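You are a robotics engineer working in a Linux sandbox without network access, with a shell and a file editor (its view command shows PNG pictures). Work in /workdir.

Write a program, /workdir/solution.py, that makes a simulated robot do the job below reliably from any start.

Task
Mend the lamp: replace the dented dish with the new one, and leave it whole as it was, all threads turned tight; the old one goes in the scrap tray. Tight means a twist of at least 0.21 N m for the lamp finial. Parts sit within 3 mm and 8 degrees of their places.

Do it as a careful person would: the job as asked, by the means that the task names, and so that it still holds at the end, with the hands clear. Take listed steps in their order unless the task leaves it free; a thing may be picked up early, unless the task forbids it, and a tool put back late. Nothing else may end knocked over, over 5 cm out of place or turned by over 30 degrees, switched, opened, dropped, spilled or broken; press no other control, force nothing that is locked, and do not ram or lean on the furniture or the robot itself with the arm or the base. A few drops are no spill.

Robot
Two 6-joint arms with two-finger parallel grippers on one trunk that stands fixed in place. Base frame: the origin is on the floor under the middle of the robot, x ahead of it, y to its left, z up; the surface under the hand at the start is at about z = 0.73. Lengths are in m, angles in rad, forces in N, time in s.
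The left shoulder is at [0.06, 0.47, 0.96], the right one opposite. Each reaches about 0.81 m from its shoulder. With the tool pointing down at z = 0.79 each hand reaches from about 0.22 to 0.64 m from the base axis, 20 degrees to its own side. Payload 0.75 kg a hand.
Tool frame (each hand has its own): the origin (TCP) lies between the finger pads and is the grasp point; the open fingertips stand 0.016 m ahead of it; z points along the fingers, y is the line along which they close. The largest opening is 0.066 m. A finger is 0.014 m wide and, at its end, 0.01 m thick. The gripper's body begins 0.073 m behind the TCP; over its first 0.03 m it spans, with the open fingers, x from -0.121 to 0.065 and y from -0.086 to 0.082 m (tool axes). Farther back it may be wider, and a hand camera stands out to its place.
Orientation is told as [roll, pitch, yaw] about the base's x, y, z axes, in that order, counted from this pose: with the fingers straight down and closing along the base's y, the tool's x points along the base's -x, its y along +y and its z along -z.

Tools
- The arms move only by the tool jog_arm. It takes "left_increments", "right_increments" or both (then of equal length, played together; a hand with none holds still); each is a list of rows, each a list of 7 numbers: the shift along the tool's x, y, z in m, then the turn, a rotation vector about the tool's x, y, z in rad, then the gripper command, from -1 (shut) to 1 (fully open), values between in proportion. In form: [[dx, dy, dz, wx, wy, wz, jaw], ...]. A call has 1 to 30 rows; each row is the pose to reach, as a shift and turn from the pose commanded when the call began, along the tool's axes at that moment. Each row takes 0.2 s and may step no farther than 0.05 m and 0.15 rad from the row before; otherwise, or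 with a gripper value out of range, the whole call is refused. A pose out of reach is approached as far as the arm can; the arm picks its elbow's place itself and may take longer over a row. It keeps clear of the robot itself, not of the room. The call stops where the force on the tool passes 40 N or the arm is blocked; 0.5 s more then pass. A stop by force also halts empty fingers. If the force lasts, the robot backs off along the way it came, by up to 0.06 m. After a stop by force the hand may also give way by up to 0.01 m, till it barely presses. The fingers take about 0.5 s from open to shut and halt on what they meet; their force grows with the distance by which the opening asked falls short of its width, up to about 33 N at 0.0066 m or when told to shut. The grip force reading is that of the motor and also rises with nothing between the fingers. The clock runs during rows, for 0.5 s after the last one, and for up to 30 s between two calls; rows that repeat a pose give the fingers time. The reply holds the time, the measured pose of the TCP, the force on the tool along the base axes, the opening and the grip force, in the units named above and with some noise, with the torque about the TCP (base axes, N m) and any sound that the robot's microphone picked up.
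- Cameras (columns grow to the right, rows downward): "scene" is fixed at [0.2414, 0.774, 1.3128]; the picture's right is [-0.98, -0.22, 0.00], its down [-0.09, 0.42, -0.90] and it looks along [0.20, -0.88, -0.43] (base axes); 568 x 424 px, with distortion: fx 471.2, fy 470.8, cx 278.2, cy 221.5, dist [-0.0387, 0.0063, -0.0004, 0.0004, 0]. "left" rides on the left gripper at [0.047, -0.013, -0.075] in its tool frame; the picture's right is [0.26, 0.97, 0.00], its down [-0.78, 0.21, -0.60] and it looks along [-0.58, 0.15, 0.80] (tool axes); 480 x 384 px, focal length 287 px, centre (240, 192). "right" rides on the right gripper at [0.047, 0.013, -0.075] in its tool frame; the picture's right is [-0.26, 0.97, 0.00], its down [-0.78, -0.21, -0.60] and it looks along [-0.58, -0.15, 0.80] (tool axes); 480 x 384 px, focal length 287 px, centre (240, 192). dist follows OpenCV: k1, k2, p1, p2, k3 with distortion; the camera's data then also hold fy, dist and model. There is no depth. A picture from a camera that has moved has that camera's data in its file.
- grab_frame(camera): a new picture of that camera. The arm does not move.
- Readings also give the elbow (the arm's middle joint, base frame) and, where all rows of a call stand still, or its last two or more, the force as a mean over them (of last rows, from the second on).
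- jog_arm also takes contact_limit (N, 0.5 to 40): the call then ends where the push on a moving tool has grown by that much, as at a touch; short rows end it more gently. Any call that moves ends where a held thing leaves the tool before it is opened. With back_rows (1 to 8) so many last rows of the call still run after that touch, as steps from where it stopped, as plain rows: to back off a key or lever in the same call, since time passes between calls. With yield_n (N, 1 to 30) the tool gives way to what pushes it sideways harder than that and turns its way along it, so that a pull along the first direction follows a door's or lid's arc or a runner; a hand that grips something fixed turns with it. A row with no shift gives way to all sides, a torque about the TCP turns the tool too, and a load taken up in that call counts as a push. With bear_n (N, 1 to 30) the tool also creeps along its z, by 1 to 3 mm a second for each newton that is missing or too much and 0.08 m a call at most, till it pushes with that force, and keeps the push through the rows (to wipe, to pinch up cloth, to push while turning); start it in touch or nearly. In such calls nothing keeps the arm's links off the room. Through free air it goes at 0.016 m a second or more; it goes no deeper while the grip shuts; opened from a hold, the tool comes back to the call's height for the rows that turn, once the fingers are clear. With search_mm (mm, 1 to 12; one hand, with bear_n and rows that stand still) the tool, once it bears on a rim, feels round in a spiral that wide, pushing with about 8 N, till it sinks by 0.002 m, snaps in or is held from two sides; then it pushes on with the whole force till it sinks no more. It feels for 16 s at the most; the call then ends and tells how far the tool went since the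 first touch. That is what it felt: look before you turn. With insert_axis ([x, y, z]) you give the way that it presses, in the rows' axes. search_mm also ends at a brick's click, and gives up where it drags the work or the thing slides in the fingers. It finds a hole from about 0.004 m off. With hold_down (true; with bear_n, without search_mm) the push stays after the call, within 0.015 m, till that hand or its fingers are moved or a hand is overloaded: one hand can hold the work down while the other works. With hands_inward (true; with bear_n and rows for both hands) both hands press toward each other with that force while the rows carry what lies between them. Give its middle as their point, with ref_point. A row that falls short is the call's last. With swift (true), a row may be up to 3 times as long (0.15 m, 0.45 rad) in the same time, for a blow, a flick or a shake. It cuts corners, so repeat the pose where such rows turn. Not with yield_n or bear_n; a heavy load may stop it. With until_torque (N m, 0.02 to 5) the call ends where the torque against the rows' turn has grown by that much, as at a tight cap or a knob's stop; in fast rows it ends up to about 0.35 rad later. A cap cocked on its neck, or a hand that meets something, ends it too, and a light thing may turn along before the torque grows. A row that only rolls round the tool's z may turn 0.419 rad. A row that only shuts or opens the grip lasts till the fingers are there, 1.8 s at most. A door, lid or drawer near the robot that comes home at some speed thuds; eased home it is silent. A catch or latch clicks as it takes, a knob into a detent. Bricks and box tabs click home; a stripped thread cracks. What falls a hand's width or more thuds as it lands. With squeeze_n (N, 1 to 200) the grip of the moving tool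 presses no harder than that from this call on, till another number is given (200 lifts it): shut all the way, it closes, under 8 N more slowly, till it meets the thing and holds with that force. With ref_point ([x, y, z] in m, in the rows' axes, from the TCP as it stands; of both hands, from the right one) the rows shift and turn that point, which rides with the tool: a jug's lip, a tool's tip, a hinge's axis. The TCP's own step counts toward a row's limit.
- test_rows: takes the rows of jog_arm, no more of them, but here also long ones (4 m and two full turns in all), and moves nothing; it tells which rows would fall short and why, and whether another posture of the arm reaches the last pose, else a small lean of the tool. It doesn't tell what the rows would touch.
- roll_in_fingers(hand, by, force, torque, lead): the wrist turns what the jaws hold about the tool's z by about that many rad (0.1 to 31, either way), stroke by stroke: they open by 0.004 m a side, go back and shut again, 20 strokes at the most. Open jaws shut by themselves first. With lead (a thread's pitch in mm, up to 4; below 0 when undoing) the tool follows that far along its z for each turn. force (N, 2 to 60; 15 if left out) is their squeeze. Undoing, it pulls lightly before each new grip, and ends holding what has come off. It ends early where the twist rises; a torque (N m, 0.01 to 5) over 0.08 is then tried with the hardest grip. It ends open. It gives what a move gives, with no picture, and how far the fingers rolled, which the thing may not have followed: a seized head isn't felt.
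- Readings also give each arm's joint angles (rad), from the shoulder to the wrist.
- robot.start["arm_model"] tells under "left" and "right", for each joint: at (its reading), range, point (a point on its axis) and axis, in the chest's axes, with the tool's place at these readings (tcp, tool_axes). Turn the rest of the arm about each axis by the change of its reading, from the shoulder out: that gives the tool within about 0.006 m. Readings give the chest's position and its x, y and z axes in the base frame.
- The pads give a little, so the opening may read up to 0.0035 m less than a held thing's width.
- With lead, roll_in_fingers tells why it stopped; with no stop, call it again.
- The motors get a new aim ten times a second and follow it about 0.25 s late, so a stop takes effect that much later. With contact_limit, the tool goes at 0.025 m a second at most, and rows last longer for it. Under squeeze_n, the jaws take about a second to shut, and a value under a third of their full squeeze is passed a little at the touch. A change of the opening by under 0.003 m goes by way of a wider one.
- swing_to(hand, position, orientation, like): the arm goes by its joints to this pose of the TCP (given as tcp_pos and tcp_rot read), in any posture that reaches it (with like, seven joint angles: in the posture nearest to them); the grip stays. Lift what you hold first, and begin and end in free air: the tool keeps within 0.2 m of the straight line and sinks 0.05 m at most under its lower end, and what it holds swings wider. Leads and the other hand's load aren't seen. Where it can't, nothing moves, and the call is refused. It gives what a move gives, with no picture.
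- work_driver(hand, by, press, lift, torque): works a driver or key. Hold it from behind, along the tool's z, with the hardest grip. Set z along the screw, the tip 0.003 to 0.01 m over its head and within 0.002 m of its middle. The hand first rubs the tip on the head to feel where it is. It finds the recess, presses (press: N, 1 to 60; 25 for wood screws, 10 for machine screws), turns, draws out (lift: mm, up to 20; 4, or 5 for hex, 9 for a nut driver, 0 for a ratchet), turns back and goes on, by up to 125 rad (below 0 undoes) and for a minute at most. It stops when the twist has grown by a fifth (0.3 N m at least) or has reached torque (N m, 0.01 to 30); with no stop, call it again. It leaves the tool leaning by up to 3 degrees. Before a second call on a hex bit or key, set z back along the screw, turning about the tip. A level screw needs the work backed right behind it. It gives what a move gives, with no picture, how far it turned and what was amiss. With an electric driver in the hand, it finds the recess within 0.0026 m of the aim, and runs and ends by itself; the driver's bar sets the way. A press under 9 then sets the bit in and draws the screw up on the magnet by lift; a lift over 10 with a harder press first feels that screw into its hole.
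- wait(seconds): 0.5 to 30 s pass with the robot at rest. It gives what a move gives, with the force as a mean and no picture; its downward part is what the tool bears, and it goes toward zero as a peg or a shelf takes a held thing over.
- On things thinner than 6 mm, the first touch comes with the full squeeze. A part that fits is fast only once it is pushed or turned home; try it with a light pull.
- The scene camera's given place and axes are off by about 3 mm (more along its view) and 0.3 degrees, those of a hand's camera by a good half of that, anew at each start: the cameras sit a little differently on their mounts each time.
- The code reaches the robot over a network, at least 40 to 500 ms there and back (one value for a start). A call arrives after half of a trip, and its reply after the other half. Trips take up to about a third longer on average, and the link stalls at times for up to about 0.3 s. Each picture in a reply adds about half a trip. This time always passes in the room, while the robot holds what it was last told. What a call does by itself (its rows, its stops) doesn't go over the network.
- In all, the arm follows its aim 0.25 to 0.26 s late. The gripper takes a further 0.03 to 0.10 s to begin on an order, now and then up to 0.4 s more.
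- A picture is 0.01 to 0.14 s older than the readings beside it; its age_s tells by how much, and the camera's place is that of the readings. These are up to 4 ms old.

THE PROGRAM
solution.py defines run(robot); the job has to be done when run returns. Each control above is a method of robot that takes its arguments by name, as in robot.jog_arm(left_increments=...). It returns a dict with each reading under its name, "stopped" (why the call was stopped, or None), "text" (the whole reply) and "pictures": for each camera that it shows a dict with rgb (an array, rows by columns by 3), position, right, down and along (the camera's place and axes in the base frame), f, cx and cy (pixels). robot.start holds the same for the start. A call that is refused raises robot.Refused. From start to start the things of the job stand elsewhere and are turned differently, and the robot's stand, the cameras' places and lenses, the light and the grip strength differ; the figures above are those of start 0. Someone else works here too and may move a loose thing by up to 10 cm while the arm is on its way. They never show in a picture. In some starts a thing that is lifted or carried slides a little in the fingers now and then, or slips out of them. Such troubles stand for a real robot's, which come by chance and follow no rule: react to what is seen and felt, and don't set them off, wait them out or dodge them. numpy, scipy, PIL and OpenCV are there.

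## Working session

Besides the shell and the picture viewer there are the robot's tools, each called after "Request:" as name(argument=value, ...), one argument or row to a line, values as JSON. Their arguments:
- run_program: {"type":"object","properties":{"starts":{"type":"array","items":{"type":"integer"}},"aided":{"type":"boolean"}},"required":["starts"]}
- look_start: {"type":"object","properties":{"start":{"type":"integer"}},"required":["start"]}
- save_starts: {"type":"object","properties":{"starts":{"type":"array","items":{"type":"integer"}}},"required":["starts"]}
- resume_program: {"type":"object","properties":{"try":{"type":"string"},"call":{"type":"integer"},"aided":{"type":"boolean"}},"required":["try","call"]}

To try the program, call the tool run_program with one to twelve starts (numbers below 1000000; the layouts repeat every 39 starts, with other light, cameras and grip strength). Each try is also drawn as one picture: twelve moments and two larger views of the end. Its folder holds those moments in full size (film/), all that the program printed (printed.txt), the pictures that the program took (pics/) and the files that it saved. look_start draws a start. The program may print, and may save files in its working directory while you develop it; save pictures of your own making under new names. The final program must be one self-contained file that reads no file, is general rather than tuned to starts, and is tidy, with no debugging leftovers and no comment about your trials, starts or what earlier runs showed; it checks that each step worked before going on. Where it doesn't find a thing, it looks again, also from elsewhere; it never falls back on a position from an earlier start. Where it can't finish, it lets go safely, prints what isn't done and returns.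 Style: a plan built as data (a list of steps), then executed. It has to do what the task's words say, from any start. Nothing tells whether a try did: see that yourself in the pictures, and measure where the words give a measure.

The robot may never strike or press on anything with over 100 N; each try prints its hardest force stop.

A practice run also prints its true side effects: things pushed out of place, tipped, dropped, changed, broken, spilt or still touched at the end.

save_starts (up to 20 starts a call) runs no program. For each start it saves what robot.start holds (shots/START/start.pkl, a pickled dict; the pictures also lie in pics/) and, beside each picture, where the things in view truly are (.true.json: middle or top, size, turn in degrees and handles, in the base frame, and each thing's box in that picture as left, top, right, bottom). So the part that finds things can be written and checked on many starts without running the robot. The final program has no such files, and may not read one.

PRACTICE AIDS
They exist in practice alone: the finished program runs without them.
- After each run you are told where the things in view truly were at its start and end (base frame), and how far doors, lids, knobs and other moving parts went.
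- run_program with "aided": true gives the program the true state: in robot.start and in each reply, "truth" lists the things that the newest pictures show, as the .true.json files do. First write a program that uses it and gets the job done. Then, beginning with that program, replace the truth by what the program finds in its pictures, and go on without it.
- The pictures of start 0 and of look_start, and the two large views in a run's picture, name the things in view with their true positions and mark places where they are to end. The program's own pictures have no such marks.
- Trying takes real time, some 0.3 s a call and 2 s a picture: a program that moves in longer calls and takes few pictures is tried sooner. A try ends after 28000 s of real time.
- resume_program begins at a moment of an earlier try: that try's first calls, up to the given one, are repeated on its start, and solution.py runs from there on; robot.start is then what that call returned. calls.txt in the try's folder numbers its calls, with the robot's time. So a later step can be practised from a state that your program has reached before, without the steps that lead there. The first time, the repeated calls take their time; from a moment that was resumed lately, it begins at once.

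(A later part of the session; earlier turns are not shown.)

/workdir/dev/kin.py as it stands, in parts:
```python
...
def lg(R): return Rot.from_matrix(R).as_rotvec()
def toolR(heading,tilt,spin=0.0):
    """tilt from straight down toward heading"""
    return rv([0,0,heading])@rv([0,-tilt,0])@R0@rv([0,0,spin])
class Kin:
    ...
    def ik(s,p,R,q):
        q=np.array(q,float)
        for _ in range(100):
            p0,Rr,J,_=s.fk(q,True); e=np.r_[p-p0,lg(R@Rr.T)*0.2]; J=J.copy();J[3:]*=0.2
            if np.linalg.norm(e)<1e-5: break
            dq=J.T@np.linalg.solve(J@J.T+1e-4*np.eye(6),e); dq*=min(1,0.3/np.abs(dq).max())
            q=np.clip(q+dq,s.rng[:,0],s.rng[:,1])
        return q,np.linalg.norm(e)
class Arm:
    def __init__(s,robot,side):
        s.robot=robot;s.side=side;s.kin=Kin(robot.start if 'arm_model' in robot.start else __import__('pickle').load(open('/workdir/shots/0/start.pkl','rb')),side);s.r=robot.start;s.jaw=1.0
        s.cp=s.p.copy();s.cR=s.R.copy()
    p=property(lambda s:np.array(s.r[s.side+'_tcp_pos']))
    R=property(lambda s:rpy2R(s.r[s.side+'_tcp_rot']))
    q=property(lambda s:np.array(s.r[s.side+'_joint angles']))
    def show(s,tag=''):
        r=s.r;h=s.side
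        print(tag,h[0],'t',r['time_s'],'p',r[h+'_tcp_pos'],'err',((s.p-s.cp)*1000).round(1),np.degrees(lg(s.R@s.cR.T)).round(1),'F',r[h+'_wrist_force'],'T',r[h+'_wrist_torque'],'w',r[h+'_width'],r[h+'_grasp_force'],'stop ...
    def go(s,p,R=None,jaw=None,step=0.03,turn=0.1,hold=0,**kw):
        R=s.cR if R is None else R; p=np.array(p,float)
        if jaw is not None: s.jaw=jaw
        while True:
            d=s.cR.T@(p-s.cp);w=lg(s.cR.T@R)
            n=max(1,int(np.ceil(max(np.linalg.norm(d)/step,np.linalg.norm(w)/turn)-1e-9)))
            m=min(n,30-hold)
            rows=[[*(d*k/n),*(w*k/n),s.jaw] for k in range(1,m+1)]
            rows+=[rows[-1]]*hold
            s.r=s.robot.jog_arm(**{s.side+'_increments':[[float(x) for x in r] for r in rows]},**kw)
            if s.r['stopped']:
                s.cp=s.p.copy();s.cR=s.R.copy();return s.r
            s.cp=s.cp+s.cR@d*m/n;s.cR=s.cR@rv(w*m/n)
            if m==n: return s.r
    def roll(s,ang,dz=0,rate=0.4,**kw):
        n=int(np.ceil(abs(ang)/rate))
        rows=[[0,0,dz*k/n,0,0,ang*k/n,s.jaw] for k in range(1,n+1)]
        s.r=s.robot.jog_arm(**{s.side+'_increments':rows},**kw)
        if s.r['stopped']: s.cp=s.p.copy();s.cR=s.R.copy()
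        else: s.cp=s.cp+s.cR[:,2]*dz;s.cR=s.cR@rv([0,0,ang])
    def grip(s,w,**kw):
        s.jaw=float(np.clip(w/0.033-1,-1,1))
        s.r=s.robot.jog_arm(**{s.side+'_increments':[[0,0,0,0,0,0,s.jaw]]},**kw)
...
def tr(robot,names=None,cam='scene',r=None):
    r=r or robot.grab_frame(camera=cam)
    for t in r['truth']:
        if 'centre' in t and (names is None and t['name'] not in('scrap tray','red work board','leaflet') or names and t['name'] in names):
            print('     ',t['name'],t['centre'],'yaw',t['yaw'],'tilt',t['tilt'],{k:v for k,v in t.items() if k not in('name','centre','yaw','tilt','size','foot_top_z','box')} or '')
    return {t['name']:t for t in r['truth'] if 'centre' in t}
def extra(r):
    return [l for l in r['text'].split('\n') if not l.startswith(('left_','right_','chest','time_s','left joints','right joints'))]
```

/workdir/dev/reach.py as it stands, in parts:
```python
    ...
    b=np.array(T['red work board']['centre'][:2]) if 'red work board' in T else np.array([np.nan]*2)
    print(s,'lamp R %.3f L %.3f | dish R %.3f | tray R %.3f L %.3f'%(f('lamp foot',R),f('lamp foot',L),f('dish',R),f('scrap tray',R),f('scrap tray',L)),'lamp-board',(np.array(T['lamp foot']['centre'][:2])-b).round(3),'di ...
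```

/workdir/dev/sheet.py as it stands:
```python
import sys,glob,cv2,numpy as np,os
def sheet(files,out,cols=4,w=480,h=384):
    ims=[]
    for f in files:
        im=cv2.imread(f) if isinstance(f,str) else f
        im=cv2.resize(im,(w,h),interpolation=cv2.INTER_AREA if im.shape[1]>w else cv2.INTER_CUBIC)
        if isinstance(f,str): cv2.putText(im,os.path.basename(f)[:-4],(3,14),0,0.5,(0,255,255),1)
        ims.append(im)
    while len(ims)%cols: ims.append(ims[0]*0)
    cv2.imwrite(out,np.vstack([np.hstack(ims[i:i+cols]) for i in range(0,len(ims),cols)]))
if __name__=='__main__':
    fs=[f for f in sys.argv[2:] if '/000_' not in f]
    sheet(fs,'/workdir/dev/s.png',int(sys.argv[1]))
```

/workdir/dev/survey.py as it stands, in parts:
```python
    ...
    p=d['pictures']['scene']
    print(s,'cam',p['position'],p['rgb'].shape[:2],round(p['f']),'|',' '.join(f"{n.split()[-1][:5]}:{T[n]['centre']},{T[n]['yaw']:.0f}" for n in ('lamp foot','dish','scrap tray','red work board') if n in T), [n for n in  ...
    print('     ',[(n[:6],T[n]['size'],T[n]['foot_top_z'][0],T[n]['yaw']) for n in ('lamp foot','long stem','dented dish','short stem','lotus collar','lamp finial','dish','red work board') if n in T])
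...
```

```bash
cd /workdir; cat >> dev/kin.py <<'E'
import pickle,os
def snap(robot,cam,tag,show=None):
    r=robot.grab_frame(camera=cam)
    os.makedirs('snaps',exist_ok=True); n=len(os.listdir('snaps'))
    pickle.dump(r,open(f'snaps/{n:03d}_{cam}_{tag}.pkl','wb'))
    if show: tr(robot,show,r=r)
    return {t['name']:t for t in r.get('truth',[]) if 'centre' in t}
def fine(a,p,R=None,n=2):
    a.go(p,R)
    for i in range(n):
        e=np.array(p)-a.p
        if np.linalg.norm(e)<0.0007: break
        a.go(a.cp+e)
E
cat > solution.py <<'E'
import sys; sys.path.insert(0,'/workdir/dev')
from kin import *
import time
def run(robot):
    a=Arm(robot,'right'); t0=time.time(); a.jaw=-1
    b=Arm(robot,'left')
    a.go(a.cp+[0,0,0.04],step=0.01);a.show('up');snap(robot,'right','fin_up',['lamp finial','lamp foot'])
    R=toolR(1.2,0)
    a.go(a.cp,R,turn=0.15);a.show();snap(robot,'right','fin_up',['lamp finial'])
    L=np.array([0.3935,-0.1235,0]); off=np.array([0.0025,0,0])
    spots={'lamp finial':[0.38,-0.26,0],'lotus collar':[0.38,-0.34,0],'short stem':[0.46,-0.30,0]}
    def put(name,h):
        s=np.array(spots[name],float)
        a.go(s+[0,0,a.cp[2]]);a.go(s+[0,0,0.745+h+0.02]);a.show('above');snap(robot,'right','above_board',[name])
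        a.go(s+[0,0,0.745+h-0.012],step=0.005);a.show('down');snap(robot,'right','on_board',[name])
        a.grip(0.066);snap(robot,'right','released',[name]);a.go(s+[0,0,0.745+h+0.06]);snap(robot,'right','over',[name])
        a.go(s+[0,0,1.0])
    put('lamp finial',0.018)
    for name,z,h in (('lotus collar',0.944,0.021),('short stem',0.912,0.025),('dented dish',0.885,0.038)):
        a.go(L+off+[0,0,1.0]);snap(robot,'right','over_lamp')
        fine(a,L+off+[0,0,z]);a.show('at '+name);snap(robot,'right','around',[name])
        a.grip(0,squeeze_n=15);a.show('grip');snap(robot,'right','grip',[name,'lamp foot'])
        a.go(L+off+[0,0,0.948+h+0.015],step=0.006);a.show('lift');snap(robot,'right','lifted',[name,'lamp foot'])
        if name in spots: put(name,h)
    print(time.time()-t0)
E
```

```text
(no output)
```

Request:
resume_program(
  try="runs/007_start0",
  call=48,
  aided=true,
)

```text
start 0: the program ran to its end; ended at 371 s after 67 calls; force stops 6, the hardest at 64 N; side effects: ol collar is still touched; ol finial is still touched; picture: runs/008_start0/film.png
truly, at the start (base frame, m): lamp foot middle [0.403, -0.126, 0.847], turned -45.0 degrees; long stem middle [0.403, -0.126, 0.818], turned -45.0 degrees; dish middle [0.57, -0.162, 0.765], turned -94.0 degrees; short stem middle [0.403, -0.126, 0.905], turned -45.0 degrees; lotus collar middle [0.403, -0.126, 0.932], turned -45.0 degrees; lamp finial middle [0.403, -0.126, 0.967], turned -45.0 degrees; dented dish middle [0.403, -0.126, 0.867], turned -45.0 degrees; scrap tray top [0.512, 0.16, 0.749], turned -90.0 degrees; red work board middle [0.499, -0.115, 0.737], turned -90.0 degrees; scrap tray middle [0.512, 0.16, 0.757], turned -90.0 degrees
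truly, at the end (base frame, m): lamp foot middle [0.375, -0.695, 0.92], turned -40.0 degrees; dish middle [0.57, -0.162, 0.765], turned -94.0 degrees; lotus collar middle [0.376, -0.694, 1.01], turned 11.0 degrees; lamp finial middle [0.377, -0.693, 1.045], turned 113.0 degrees; dented dish middle [0.375, -0.694, 0.94], turned 17.0 degrees; scrap tray top [0.512, 0.16, 0.749], turned -90.0 degrees; scrap tray middle [0.512, 0.16, 0.757], turned -90.0 degrees
 2 
down r t 294.2 p [0.4109, -0.3952, 0.9188] err [0. 0. 0.] [0. 0. 0.] F [-0.6, -1.7, 1.6] T [0.4, -0.24, -0.03] w 0.0416 13.5 stop stopped in row 8 (right hand): the force on the tool passed its limit at 40 N (the readings are from after the stop); the commanded pose is now the measured one
      lotus collar [0.404, -0.405, 0.933] yaw -88.0 tilt 1 
      lotus collar [0.404, -0.406, 0.932] yaw -88.0 tilt 0 
      lotus collar [0.408, -0.403, 0.934] yaw -88.0 tilt 2 
at short stem r t 306.1 p [0.3874, -0.2361, 0.9104] err [ -25.2 -348.1    3.9] [0.1 0.7 2.2] F [-4.9, -3.8, -0.8] T [0.16, -0.16, 0.01] w 0.0658 0.0 stop None
      short stem [0.403, -0.406, 0.905] yaw -12.0 tilt 0 
grip r t 310.7 p [0.3871, -0.235, 0.9106] err [ -25.5 -347.     4.1] [0.3 0.9 2.3] F [-3.3, -1.4, 0.2] T [0.03, -0.11, 0.04] w 0.0001 22.1 stop None
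      lamp foot [0.403, -0.406, 0.847] yaw -11.0 tilt 0 
      short stem [0.403, -0.406, 0.905] yaw -12.0 tilt 0 
lift r t 321.5 p [0.3801, -0.469, 0.9851] err [ -15.9 -345.5   -2.9] [0.7 1.8 2.6] F [-0.2, 0.9, -3.0] T [-0.12, -0.15, -0.06] w 0.0001 22.1 stop None
      lamp foot [0.401, -0.404, 0.847] yaw -9.0 tilt 0 
      short stem [0.4, -0.404, 0.905] yaw -9.0 tilt 0 
above r t 326.8 p [0.4525, -0.6409, 0.793] err [  -7.5 -340.9    3. ] [0.8 0.6 2.9] F [2.1, -1.0, 2.1] T [0.1, 0.07, 0.16] w 0.0001 22.0 stop None
      short stem [0.4, -0.404, 0.905] yaw -9.0 tilt 0 
down r t 329.6 p [0.4509, -0.6396, 0.76] err [  -9.1 -339.6    2. ] [1.  0.8 2.6] F [-1.5, 0.4, 3.1] T [0.17, 0.05, 0.15] w 0.0001 22.4 stop None
      short stem [0.4, -0.404, 0.905] yaw -9.0 tilt 0 
      short stem [0.4, -0.404, 0.905] yaw -9.0 tilt 0 
      short stem [0.4, -0.404, 0.905] yaw -9.0 tilt 0 
at dented dish r t 344.4 p [0.3812, -0.2251, 0.886] err [ -42.8 -565.     4.6] [0.7 1.3 3.4] F [-5.5, -4.0, -0.1] T [0.18, -0.17, 0.0] w 0.066 0.1 stop None
      dented dish [0.379, -0.29, 0.867] yaw 31.0 tilt 50 
grip r t 350.8 p [0.386, -0.2247, 0.8891] err [ -38.  -564.6    7.7] [-0.4  0.   5.9] F [-0.8, -2.7, 0.9] T [-0.35, -0.48, 0.35] w 0.0554 12.5 stop None
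      lamp foot [0.382, -0.307, 0.855] yaw -9.0 tilt 49 
      dented dish [0.38, -0.291, 0.868] yaw 30.0 tilt 49 
lift r t 370.0 p [0.3828, -0.6798, 0.9836] err [ -13.2 -556.3  -17.4] [3.6 3.4 2.5] F [-7.1, 12.8, -14.3] T [-0.32, -0.32, -0.71] w 0.0417 16.5 stop None
      lamp foot [0.375, -0.695, 0.92] yaw -40.0 tilt 1 
      dented dish [0.375, -0.694, 0.94] yaw 17.0 tilt 1 
168.40834784507751
```

```bash
cd /workdir; head -24 runs/008_start0/printed.txt | cut -c1-330; python3 dev/sheet.py 4 $(ls runs/008_start0/pics/*right.png | head -8)
```

```text
up r t 253.1 p [0.3985, -0.1251, 0.9994] err [0. 0. 0.] [0. 0. 0.] F [3.3, 2.2, 3.8] T [-0.11, 0.17, -0.01] w 0.0114 10.4 stop stopped in row 4 (right hand): the held thing left the tool; the commanded pose is now the measured one
      lamp foot [0.394, -0.126, 0.847] yaw -23.0 tilt 0 
      lamp finial [0.394, -0.126, 0.971] yaw 140.0 tilt 0 
 r t 255.3 p [0.3987, -0.1252, 0.9997] err [ 0.2 -0.1  0.3] [1.000e-01 2.900e+00 1.623e+02] F [-3.8, -4.0, -0.3] T [0.07, -0.24, 0.03] w 0.0108 12.9 stop None
      lamp finial [0.394, -0.126, 0.971] yaw 130.0 tilt 0 
above r t 259.1 p [0.4194, -0.0942, 1.0055] err [0. 0. 0.] [0. 0. 0.] F [-8.9, -8.0, -3.0] T [0.09, -0.07, -0.01] w 0.0107 0.0 stop stopped in row 3 (right hand): the force on the tool passed its limit at 53 N (the readings are from after the stop); the commanded pose is now the measured one
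      lamp finial [0.394, -0.127, 0.971] yaw 130.0 tilt 0 
down r t 266.2 p [0.4071, -0.1422, 0.9327] err [0. 0. 0.] [0. 0. 0.] F [-3.2, -2.5, -0.9] T [0.1, -0.02, -0.04] w 0.0 25.7 stop stopped in row 29 (right hand): the force on the tool passed its limit at 40 N (the readings are from after the stop); the commanded pose is now the measured one
      lamp finial [0.367, -0.172, 0.978] yaw 130.0 tilt 13 
      lamp finial [0.346, -0.151, 0.978] yaw 130.0 tilt 13 
      lamp finial [0.347, -0.176, 0.978] yaw 129.0 tilt 17 
at lotus collar r t 279.0 p [0.3975, -0.1363, 0.9417] err [ -3.  -69.3   0.1] [0.3 0.6 1.8] F [-5.4, -4.3, -0.5] T [0.03, 0.05, 0.0] w 0.066 0.0 stop None
      lotus collar [0.395, -0.128, 0.932] yaw -61.0 tilt 0 
grip r t 282.0 p [0.393, -0.1313, 0.9417] err [ -7.5 -64.3   0.1] [0.3 0.6 2.5] F [-3.7, -1.9, -0.6] T [-0.05, 0.03, 0.02] w 0.0423 12.7 stop None
      lamp foot [0.395, -0.128, 0.847] yaw -24.0 tilt 0 
      lotus collar [0.395, -0.128, 0.932] yaw -62.0 tilt 0 
lift r t 286.4 p [0.3955, -0.1914, 0.9616] err [ -0.5 -67.9 -22.4] [-1.7  2.8  1.8] F [10.4, 8.6, -13.6] T [-0.08, -0.32, 0.01] w 0.042 15.6 stop None
      lamp foot [0.394, -0.186, 0.859] yaw -27.0 tilt 2 
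      lotus collar [0.397, -0.188, 0.949] yaw -64.0 tilt 2 
above r t 291.3 p [0.3938, -0.394, 0.919] err [0. 0. 0.] [0. 0. 0.] F [-2.4, -0.4, 4.1] T [0.27, -0.12, -0.03] w 0.0417 13.3 stop stopped in row 5 (right hand): the force on the tool passed its limit at 44 N (the readings are from after the stop); the commanded pose is now the measured one
      lotus collar [0.392, -0.4, 0.934] yaw -76.0 tilt 2 
down r t 294.2 p [0.4109, -0.3952, 0.9188] err [0. 0. 0.] [0. 0. 0.] F [-0.6, -1.7, 1.6] T [0.4, -0.24, -0.03] w 0.0416 13.5 stop stopped in row 8 (right hand): the force on the tool passed its limit at 40 N (the readings are from after the stop); the commanded pose is now the measured one
      lotus collar [0.404, -0.405, 0.933] yaw -88.0 tilt 1 
      lotus collar [0.404, -0.406, 0.932] yaw -88.0 tilt 0 
```

View /workdir/dev/s.png

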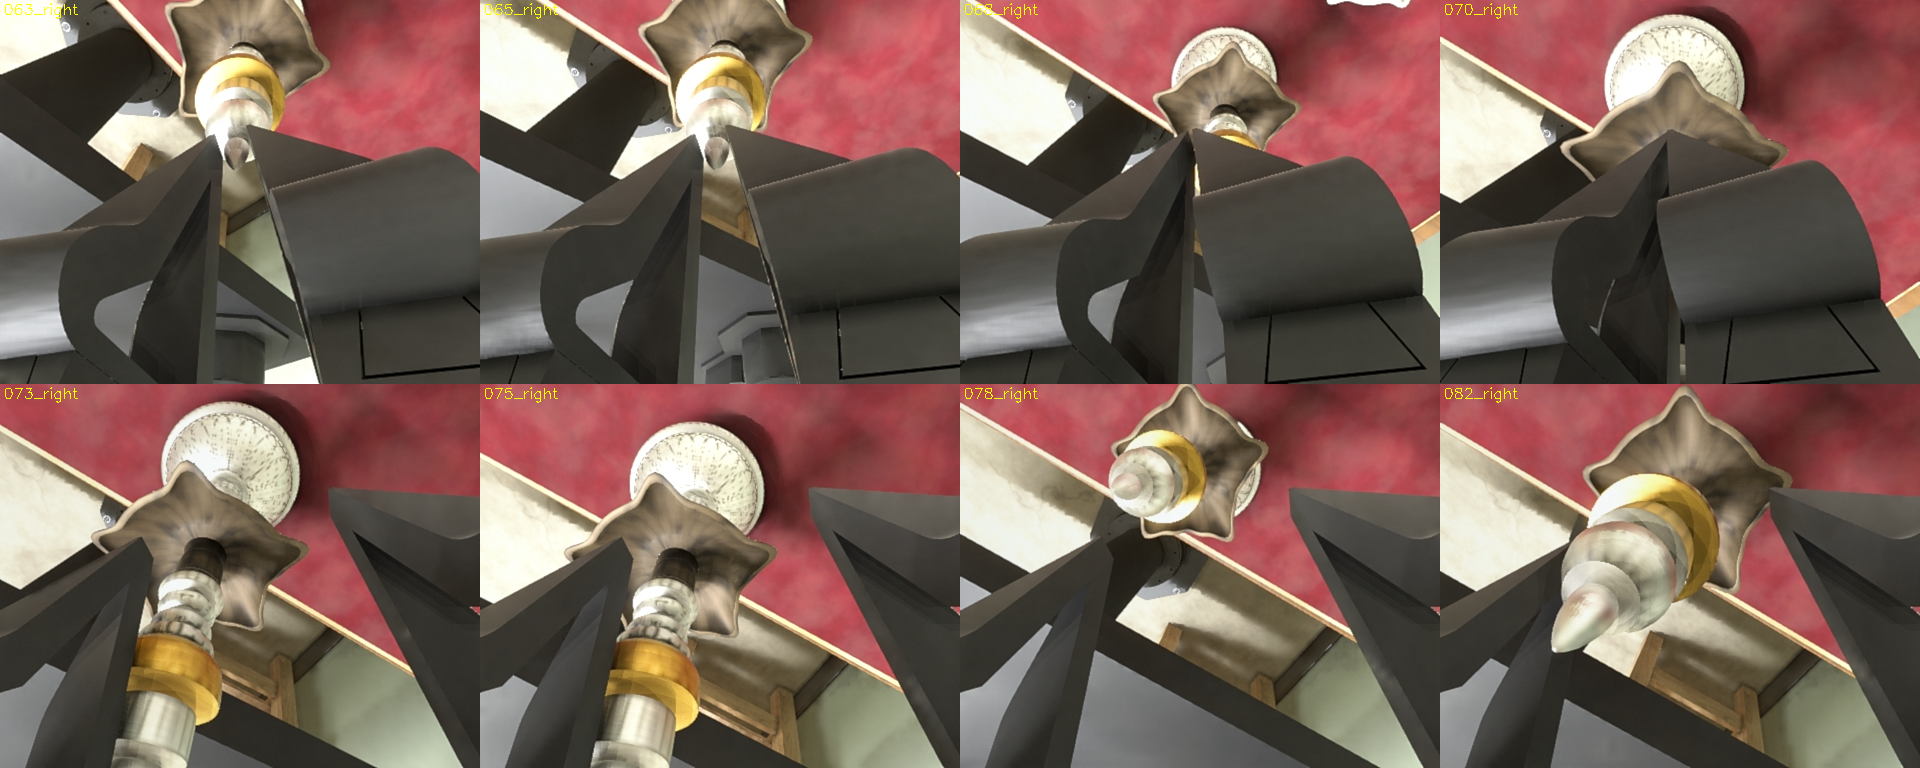

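```bash
cd /workdir; tail -2 runs/007_start0/calls.txt; python3 - <<'E'
s=open('dev/kin.py').read()
s=s.replace("""        if jaw is not None: s.jaw=jaw
""","""        if jaw is not None: s.jaw=jaw
        if np.linalg.norm(lg(s.cR.T@R))>0.8:
            q=s.q.copy();q[6]=0;best=None
            for q6 in(-2,0,2):
                q[6]=q6;qq,e=s.kin.ik(p,R,q)
                if best is None or e<best[1]-1e-4: best=qq,e
            d6=(best[0][6]-s.q[6])*(1 if s.side=='right' else -1)
            if abs(d6)>1.2: s.roll(d6)
""")
s=s.replace("""            if m==n: return s.r""","""            if np.linalg.norm(s.p-s.cp)>0.025 or np.linalg.norm(lg(s.R@s.cR.T))>0.1:
                s.show('DIVERGED');print(s.r['text']);raise RuntimeError('diverged')
            if m==n: return s.r""")
s=s.replace("""                s.cp=s.p.copy();s.cR=s.R.copy();return s.r""","""                s.cp=s.p.copy();s.cR=s.R.copy()
                if not kw: s.show('STOP');raise RuntimeError('stopped')
                return s.r""")
open('dev/kin.py','w').write(s)
E
```

```text
68 286.5 s grab_frame
69 287.7 s jog_arm
```

Request:
resume_program(
  try="runs/007_start0",
  call=69,
  aided=true,
)

```text
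start 0: the program ran to its end; ended at 377 s after 63 calls; force stops 0; side effects: ol dish old is still touched; picture: runs/009_start0/film.png
truly, at the start (base frame, m): lamp foot middle [0.403, -0.126, 0.847], turned -45.0 degrees; long stem middle [0.403, -0.126, 0.818], turned -45.0 degrees; dish middle [0.57, -0.162, 0.765], turned -94.0 degrees; short stem middle [0.403, -0.126, 0.905], turned -45.0 degrees; lotus collar middle [0.403, -0.126, 0.932], turned -45.0 degrees; lamp finial middle [0.403, -0.126, 0.967], turned -45.0 degrees; dented dish middle [0.403, -0.126, 0.867], turned -45.0 degrees; scrap tray top [0.512, 0.16, 0.749], turned -90.0 degrees; red work board middle [0.499, -0.115, 0.737], turned -90.0 degrees; scrap tray middle [0.512, 0.16, 0.757], turned -90.0 degrees
truly, at the end (base frame, m): lamp foot middle [0.384, -0.13, 0.847], turned -19.0 degrees; long stem middle [0.384, -0.13, 0.818], turned -16.0 degrees; dish middle [0.57, -0.162, 0.765], turned -94.0 degrees; short stem middle [0.464, -0.297, 0.763], turned -32.0 degrees; lamp finial middle [0.392, -0.252, 0.771], turned -125.0 degrees; dented dish middle [0.388, -0.13, 0.974], turned -27.0 degrees; scrap tray top [0.512, 0.16, 0.749], turned -90.0 degrees; red work board middle [0.499, -0.115, 0.737], turned -90.0 degrees; scrap tray middle [0.512, 0.16, 0.757], turned -90.0 degrees
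, -0.3376, 0.7921] err [2.8 2.4 6.1] [ 0.8 -0.5  0.1] F [1.1, 0.5, 2.6] T [-0.11, 0.16, 0.06] w 0.0425 12.5 stop None
      lotus collar [0.383, -0.339, 0.78] yaw -29.0 tilt 2 
down r t 326.6 p [0.3841, -0.3369, 0.7631] err [4.1 3.1 9.1] [ 0.9 -0.7  0.2] F [-3.3, -1.5, 14.3] T [-0.16, 0.22, 0.07] w 0.0425 13.0 stop None
      lotus collar [0.384, -0.339, 0.754] yaw -29.0 tilt 0 
      lotus collar [0.384, -0.339, 0.754] yaw -29.0 tilt 0 
      lotus collar [0.384, -0.339, 0.754] yaw -29.0 tilt 0 
at short stem r t 338.7 p [0.396, -0.1231, 0.9117] err [0.5 1.4 7.7] [ 0.5 -0.3  0.2] F [0.8, 0.9, 3.3] T [-0.11, 0.2, -0.01] w 0.066 0.1 stop None
      short stem [0.392, -0.123, 0.905] yaw -27.0 tilt 0 
grip r t 342.1 p [0.3955, -0.1238, 0.9096] err [0.  0.7 5.6] [ 0.3 -0.3  0.5] F [2.0, 2.7, 7.2] T [-0.17, 0.02, -0.05] w 0.0296 12.9 stop None
      lamp foot [0.392, -0.124, 0.847] yaw -27.0 tilt 0 
      short stem [0.393, -0.124, 0.905] yaw -27.0 tilt 2 
lift r t 346.7 p [0.3952, -0.1246, 0.978] err [ -0.8  -1.1 -10. ] [-0.9  0.8  0.3] F [0.0, 0.8, -5.2] T [0.14, -0.23, 0.0] w 0.0297 15.9 stop None
      lamp foot [0.389, -0.127, 0.847] yaw -23.0 tilt 0 
      short stem [0.392, -0.125, 0.975] yaw -29.0 tilt 3 
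above r t 351.9 p [0.4633, -0.2983, 0.7956] err [3.3 1.7 5.6] [ 0.6 -0.4  0.3] F [1.2, 0.2, 3.3] T [-0.1, 0.14, 0.06] w 0.0297 16.2 stop None
      short stem [0.463, -0.298, 0.789] yaw -31.0 tilt 3 
down r t 354.7 p [0.464, -0.2963, 0.7689] err [ 4.   3.7 10.9] [ 0.8 -0.7  0.3] F [-3.9, -1.7, 13.2] T [-0.29, 0.11, 0.01] w 0.0293 16.0 stop None
      short stem [0.464, -0.297, 0.763] yaw -32.0 tilt 1 
      short stem [0.464, -0.297, 0.763] yaw -32.0 tilt 0 
      short stem [0.464, -0.297, 0.763] yaw -32.0 tilt 0 
at dented dish r t 366.8 p [0.3966, -0.1238, 0.8848] err [1.7 0.2 8.8] [ 0.5 -0.4  0.3] F [1.8, 0.8, 2.9] T [-0.1, 0.17, -0.03] w 0.066 0.1 stop None
      dented dish [0.389, -0.126, 0.867] yaw -23.0 tilt 1 
grip r t 370.6 p [0.3941, -0.1215, 0.8826] err [-0.8  2.5  6.6] [ 0.7 -0.4  0.7] F [-1.4, 1.1, 3.3] T [-0.15, -0.06, 0.08] w 0.0265 12.8 stop None
      lamp foot [0.389, -0.127, 0.847] yaw -23.0 tilt 0 
      dented dish [0.389, -0.127, 0.867] yaw -27.0 tilt 1 
lift r t 376.2 p [0.3942, -0.123, 0.9886] err [ -1.8   0.5 -12.4] [-1.   1.3  0.4] F [2.4, 1.4, -5.9] T [0.22, -0.13, 0.02] w 0.0264 15.6 stop None
      lamp foot [0.384, -0.13, 0.847] yaw -19.0 tilt 0 
      dented dish [0.388, -0.13, 0.974] yaw -27.0 tilt 3 
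98.9948103427887
```

```bash
cd /workdir; head -24 runs/009_start0/printed.txt | cut -c1-200; python3 dev/sheet.py 5 $(ls runs/009_start0/pics/*right.png | grep -v /000); tail -1 runs/009_start0/calls.txt
```

```text
up r t 288.4 p [0.3955, -0.1244, 1.0024] err [-0.8 -0.8 -6.3] [-0.7  0.6  0.1] F [-1.1, -2.0, -5.3] T [0.2, -0.15, -0.01] w 0.0283 12.8 stop None
      lamp foot [0.392, -0.124, 0.847] yaw -27.0 tilt 0 
      lamp finial [0.393, -0.125, 1.01] yaw 16.0 tilt 3 
 r t 292.1 p [0.397, -0.1232, 1.0015] err [ 0.7  0.4 -7.2] [-0.8  0.6  0.5] F [10.2, 9.9, 1.7] T [-0.2, 0.08, 0.02] w 0.0283 12.2 stop None
      lamp finial [0.394, -0.124, 1.009] yaw -122.0 tilt 5 
above r t 297.0 p [0.3836, -0.2586, 0.7897] err [3.6 1.4 6.7] [ 0.7 -0.5 -0.1] F [1.8, 1.0, 2.8] T [-0.15, 0.07, 0.03] w 0.0283 12.6 stop None
      lamp finial [0.384, -0.259, 0.794] yaw -125.0 tilt 4 
down r t 299.8 p [0.3909, -0.2536, 0.769] err [10.9  6.4 18. ] [ 2.2 -2.1 -0.3] F [-4.8, -5.0, 20.4] T [1.77, -0.52, 0.1] w 0.0283 12.2 stop None
      lamp finial [0.391, -0.255, 0.774] yaw -125.0 tilt 5 
      lamp finial [0.392, -0.252, 0.771] yaw -125.0 tilt 0 
      lamp finial [0.392, -0.252, 0.771] yaw -125.0 tilt 0 
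at lotus collar r t 312.1 p [0.3955, -0.1228, 0.9426] err [ 1.6 -0.7  7.1] [ 0.6 -0.2  0.2] F [1.3, 0.9, 2.5] T [-0.11, 0.17, -0.01] w 0.0659 0.0 stop None
      lotus collar [0.392, -0.124, 0.932] yaw -27.0 tilt 0 
grip r t 315.1 p [0.3955, -0.1229, 0.9421] err [ 1.6 -0.8  6.6] [ 0.6 -0.2  0.2] F [-2.1, -2.5, 3.8] T [-0.07, 0.12, 0.01] w 0.0425 12.6 stop None
      lamp foot [0.392, -0.124, 0.847] yaw -27.0 tilt 0 
      lotus collar [0.392, -0.124, 0.932] yaw -27.0 tilt 0 
lift r t 318.3 p [0.3943, -0.1246, 0.9726] err [ -1.7  -1.1 -11.4] [-0.9  1.1  0.3] F [0.6, 1.5, -5.4] T [0.2, -0.12, 0.01] w 0.0425 13.1 stop None
      lamp foot [0.392, -0.124, 0.847] yaw -27.0 tilt 0 
      lotus collar [0.391, -0.126, 0.964] yaw -26.0 tilt 2 
above r t 323.7 p [0.3828, -0.3376, 0.7921] err [2.8 2.4 6.1] [ 0.8 -0.5  0.1] F [1.1, 0.5, 2.6] T [-0.11, 0.16, 0.06] w 0.0425 12.5 stop None
      lotus collar [0.383, -0.339, 0.78] yaw -29.0 tilt 2 
down r t 326.6 p [0.3841, -0.3369, 0.7631] err [4.1 3.1 9.1] [ 0.9 -0.7  0.2] F [-3.3, -1.5, 14.3] T [-0.16, 0.22, 0.07] w 0.0425 13.0 stop None
      lotus collar [0.384, -0.339, 0.754] yaw -29.0 tilt 0 
      lotus collar [0.384, -0.339, 0.754] yaw -29.0 tilt 0 
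132 376.5 s grab_frame
```

View /workdir/dev/s.png

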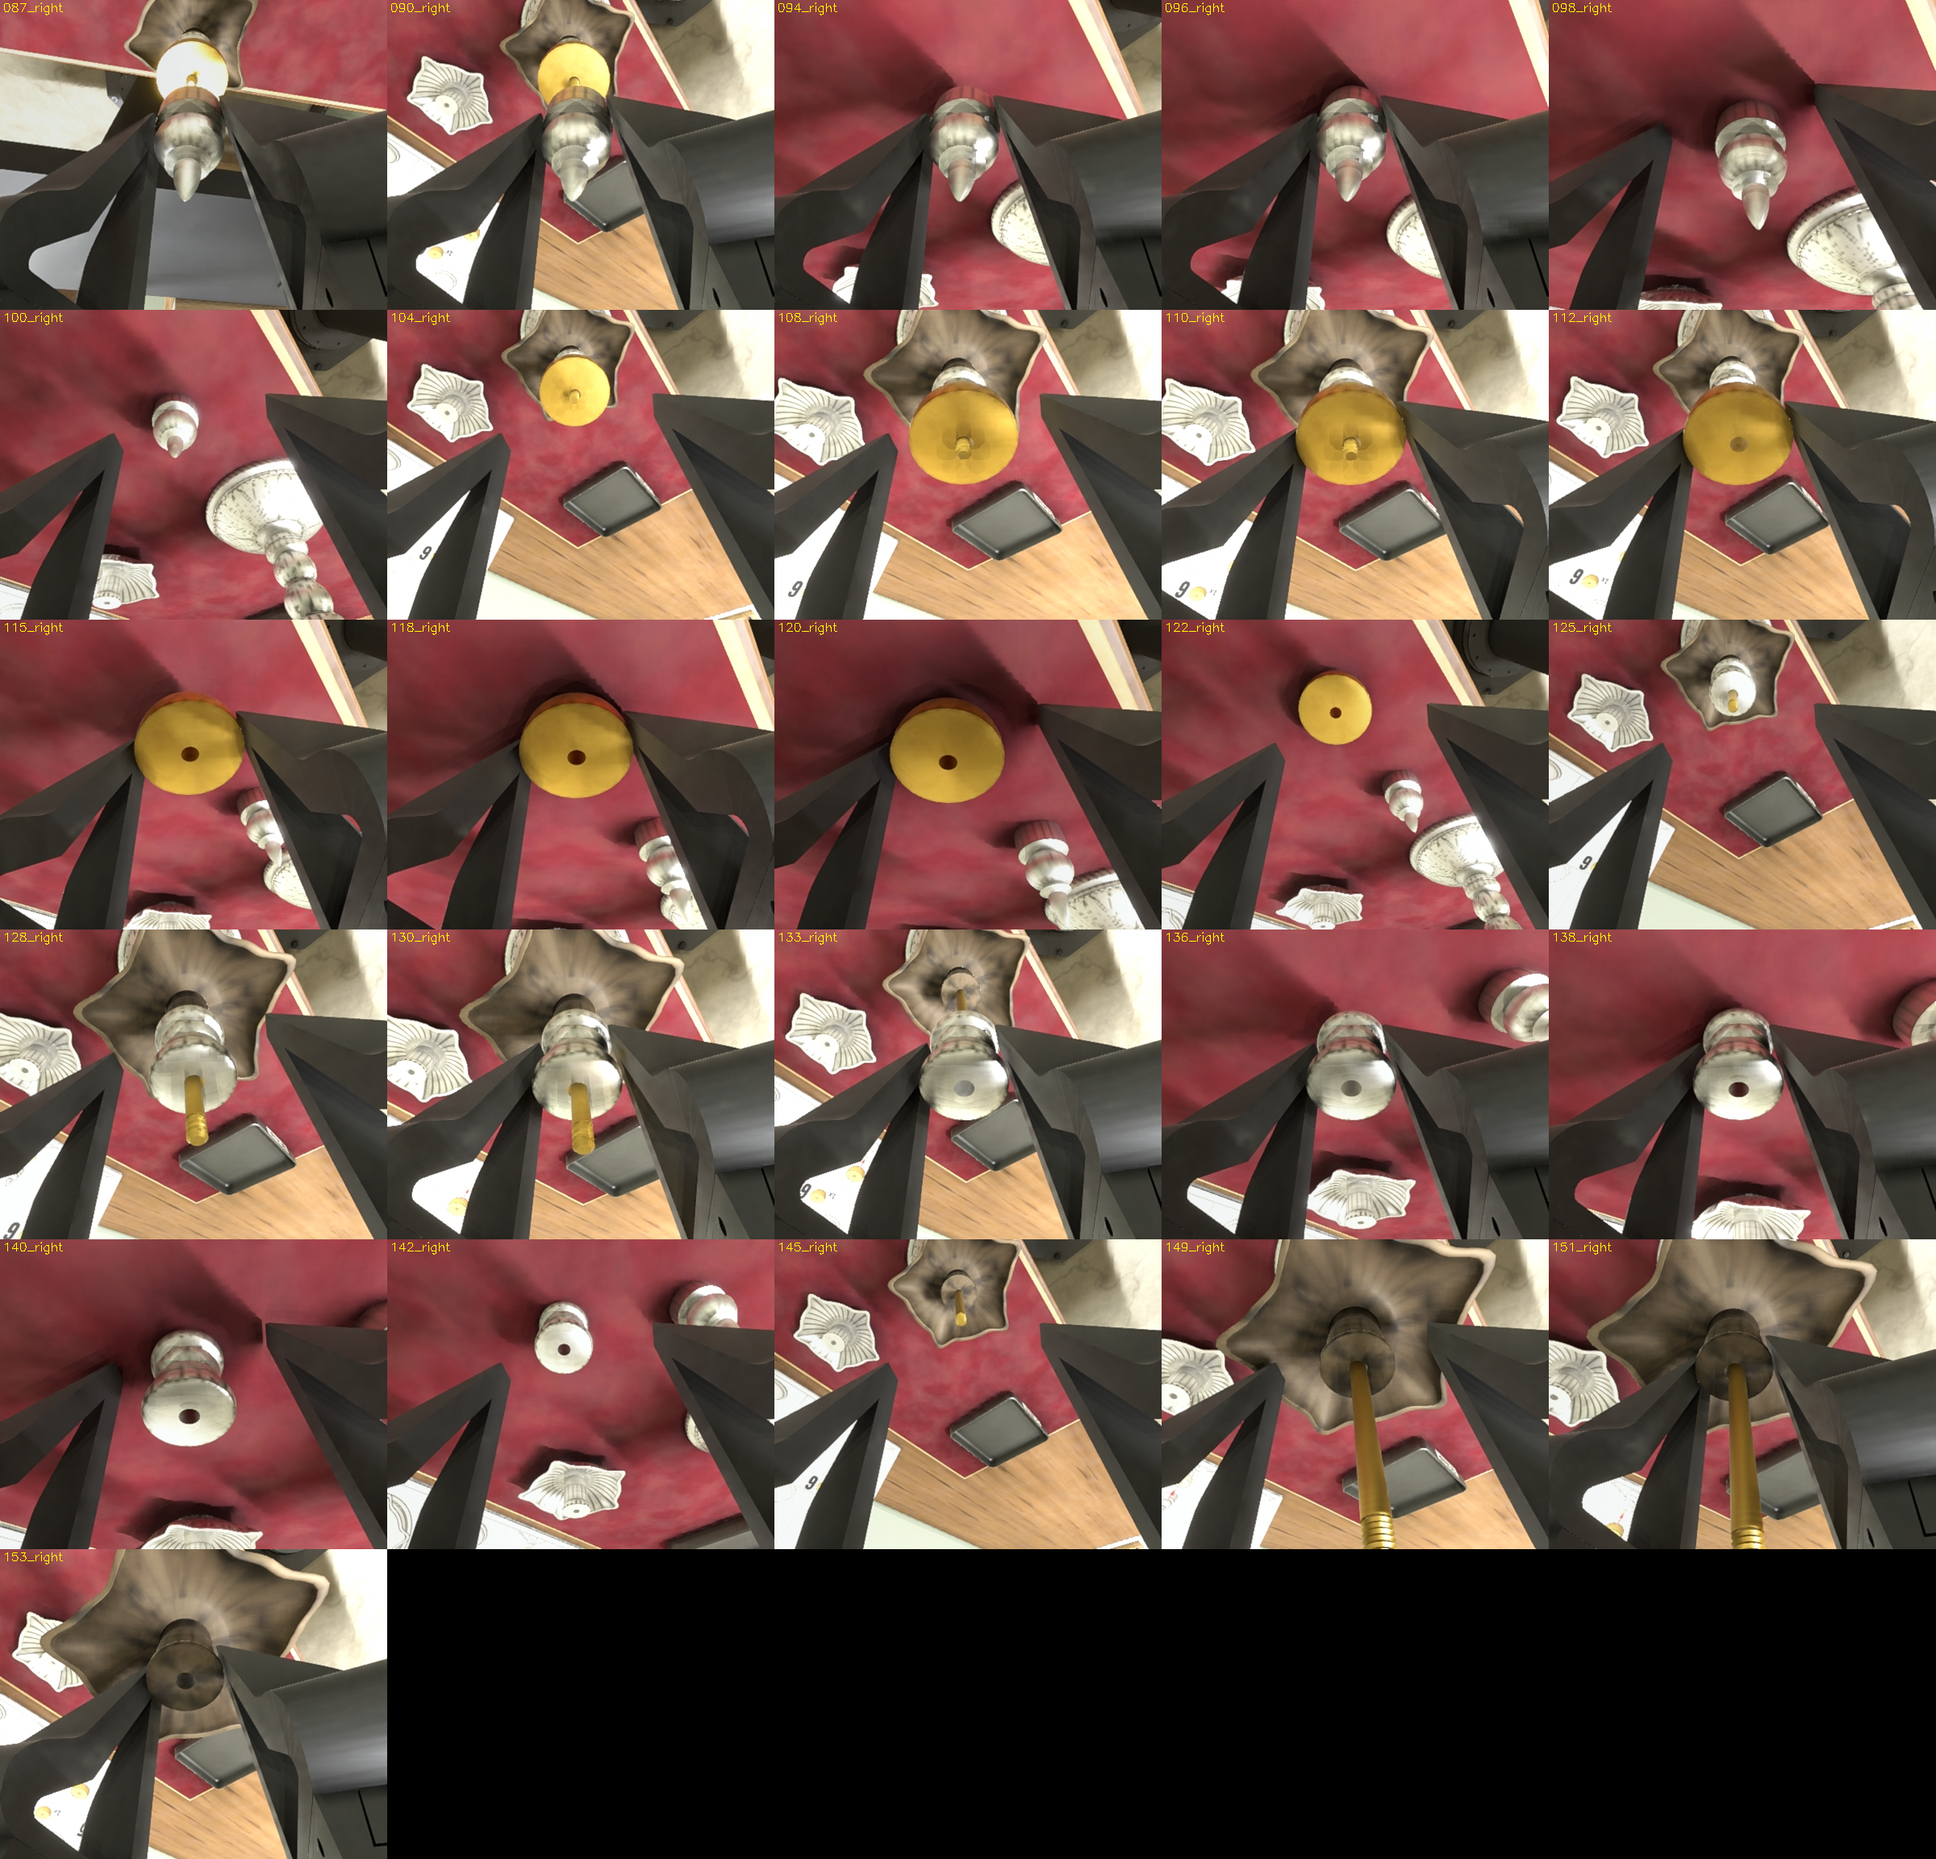

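```bash
cd /workdir; cat > solution.py <<'E'
import sys; sys.path.insert(0,'/workdir/dev')
from kin import *
import time
def run(robot):
    a=Arm(robot,'right'); t0=time.time(); a.jaw=-1
    b=Arm(robot,'left')
    N=['dented dish','lamp foot']
    L=np.array([0.384,-0.130,0]); h=np.arctan2(-0.6,0.324); H=np.array([np.cos(h),np.sin(h),0])
    b.go(L-0.22*H+[0,0,1.0],toolR(h,0.0));b.go(L-0.17*H+[0,0,0.95],toolR(h,0.7));b.show()
    T=snap(robot,'left','obs',N)
    for off in ([0.002,0],[0.,0.0035]):
        T=snap(robot,'left','obs',N)
        d=np.array(T['lamp foot']['centre'])-T['dented dish']['centre']; d[2]=0
        a.go(a.cp+[0,0,0.012]); tgt=a.p+d+[*off,0]; tgt[2]=0.988
        fine(a,tgt);a.show('over');snap(robot,'left','obs',N)
        a.r=robot.jog_arm(right_increments=[[0,0,0,0,0,0,-1]]*5,bear_n=4,search_mm=6);a.show('search');print(extra(a.r))
        a.cp=a.p.copy();a.cR=a.R.copy()
        snap(robot,'left','obs',N);snap(robot,'right','ins')
        a.go([*a.cp[:2],0.995],step=0.008);a.show('up')
    print(time.time()-t0)
E
```

```text
(no output)
```

Request:
resume_program(
  try="runs/009_start0",
  call=132,
  aided=true,
)

```text
start 0: the program ran to its end; ended at 430 s after 23 calls; force stops 0; side effects: ol dish old is still touched; picture: runs/010_start0/film.png
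truly, at the start (base frame, m): lamp foot middle [0.403, -0.126, 0.847], turned -45.0 degrees; long stem middle [0.403, -0.126, 0.818], turned -45.0 degrees; dish middle [0.57, -0.162, 0.765], turned -94.0 degrees; short stem middle [0.403, -0.126, 0.905], turned -45.0 degrees; lotus collar middle [0.403, -0.126, 0.932], turned -45.0 degrees; lamp finial middle [0.403, -0.126, 0.967], turned -45.0 degrees; dented dish middle [0.403, -0.126, 0.867], turned -45.0 degrees; scrap tray top [0.512, 0.16, 0.749], turned -90.0 degrees; red work board middle [0.499, -0.115, 0.737], turned -90.0 degrees; scrap tray middle [0.512, 0.16, 0.757], turned -90.0 degrees
truly, at the end (base frame, m): lamp foot middle [0.38, -0.134, 0.847], turned -13.0 degrees; long stem middle [0.38, -0.134, 0.818], turned -12.0 degrees; dish middle [0.57, -0.162, 0.765], turned -94.0 degrees; short stem middle [0.464, -0.297, 0.763], turned -33.0 degrees; lotus collar middle [0.384, -0.338, 0.754], turned -28.0 degrees; lamp finial middle [0.392, -0.252, 0.771], turned -125.0 degrees; dented dish middle [0.382, -0.134, 0.962], turned -21.0 degrees; scrap tray top [0.512, 0.16, 0.749], turned -90.0 degrees; red work board middle [0.499, -0.115, 0.737], turned -90.0 degrees; scrap tray middle [0.512, 0.16, 0.757], turned -90.0 degrees
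 l t 380.8 p [0.3038, 0.0191, 0.9418] err [ 0.6 -0.5 -8.2] [ 1.5  0.4 -0.2] F [3.5, -7.9, -1.9] T [0.14, 0.03, -0.03] w 0.066 0.1 stop None
      lamp foot [0.385, -0.13, 0.847] yaw -19.0 tilt 0 
      dented dish [0.389, -0.129, 0.977] yaw -22.0 tilt 2 
      lamp foot [0.385, -0.13, 0.847] yaw -19.0 tilt 0 
      dented dish [0.389, -0.129, 0.977] yaw -22.0 tilt 2 
over r t 386.1 p [0.3932, -0.1253, 0.9873] err [ 3.6 -0.6  2.7] [ 0.2 -0.3  0. ] F [8.8, 8.4, -0.5] T [-0.07, 0.1, -0.03] w 0.0267 12.1 stop None
      lamp foot [0.385, -0.13, 0.847] yaw -19.0 tilt 0 
      dented dish [0.387, -0.131, 0.972] yaw -23.0 tilt 2 
search r t 399.5 p [0.391, -0.1239, 0.9216] err [  1.4   0.8 -63. ] [ 1.2 -1.4  0.2] F [-2.4, -0.6, 1.8] T [-0.2, 0.12, 0.03] w 0.0263 12.3 stop None
[]
      lamp foot [0.385, -0.13, 0.847] yaw -19.0 tilt 0 
      dented dish [0.386, -0.129, 0.906] yaw -23.0 tilt 2 
up r t 403.5 p [0.3898, -0.1247, 0.9771] err [ -1.2  -0.8 -17.9] [-1.2  1.3  0.2] F [0.1, 1.7, -4.7] T [0.14, -0.12, -0.03] w 0.0266 12.7 stop None
      lamp foot [0.383, -0.13, 0.847] yaw -17.0 tilt 0 
      dented dish [0.384, -0.13, 0.962] yaw -22.0 tilt 2 
over r t 408.4 p [0.3878, -0.1202, 0.9899] err [  0.3  -3.4 -13.3] [-0.9  0.9 -0.2] F [-1.1, -0.8, -4.6] T [0.16, -0.19, 0.04] w 0.0261 12.4 stop None
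      lamp foot [0.383, -0.13, 0.847] yaw -17.0 tilt 0 
      dented dish [0.381, -0.126, 0.975] yaw -23.0 tilt 3 
search r t 426.2 p [0.3885, -0.1262, 0.9301] err [  1.   -9.4 -73.1] [-2.3  1.5  0.5] F [-1.8, 0.2, 3.2] T [-0.06, 0.09, -0.03] w 0.0265 16.1 stop None
['the right tool went since the first touch: [-0.001, -0.0077, -0.0541]']
      lamp foot [0.383, -0.131, 0.847] yaw -17.0 tilt 0 
      dented dish [0.383, -0.131, 0.916] yaw -21.0 tilt 2 
up r t 430.0 p [0.388, -0.1287, 0.9749] err [ -0.5  -2.5 -20.1] [-1.8  1.7 -0.1] F [-0.4, 1.6, -5.9] T [0.16, -0.11, 0.0] w 0.0265 16.6 stop None
67.7286970615387
```

```bash
cd /workdir; python3 dev/sheet.py 4 $(ls runs/010_start0/pics/*.png | grep -v /000 | tail -8); cat runs/010_start0/calls.txt | tail -23 | tr '\n' ';'
```

```text
133 378.5 s jog_arm;134 380.8 s jog_arm;135 381.1 s grab_frame;136 381.6 s grab_frame;137 382.9 s jog_arm;138 384.0 s jog_arm;139 385.1 s jog_arm;140 386.1 s jog_arm;141 386.5 s grab_frame;142 399.5 s jog_arm;143 399.9 s grab_frame;144 400.4 s grab_frame;145 403.5 s jog_arm;146 403.9 s grab_frame;147 405.1 s jog_arm;148 406.2 s jog_arm;149 407.3 s jog_arm;150 408.4 s jog_arm;151 408.8 s grab_frame;152 426.2 s jog_arm;153 426.6 s grab_frame;154 427.1 s grab_frame;155 430.0 s jog_arm;
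```

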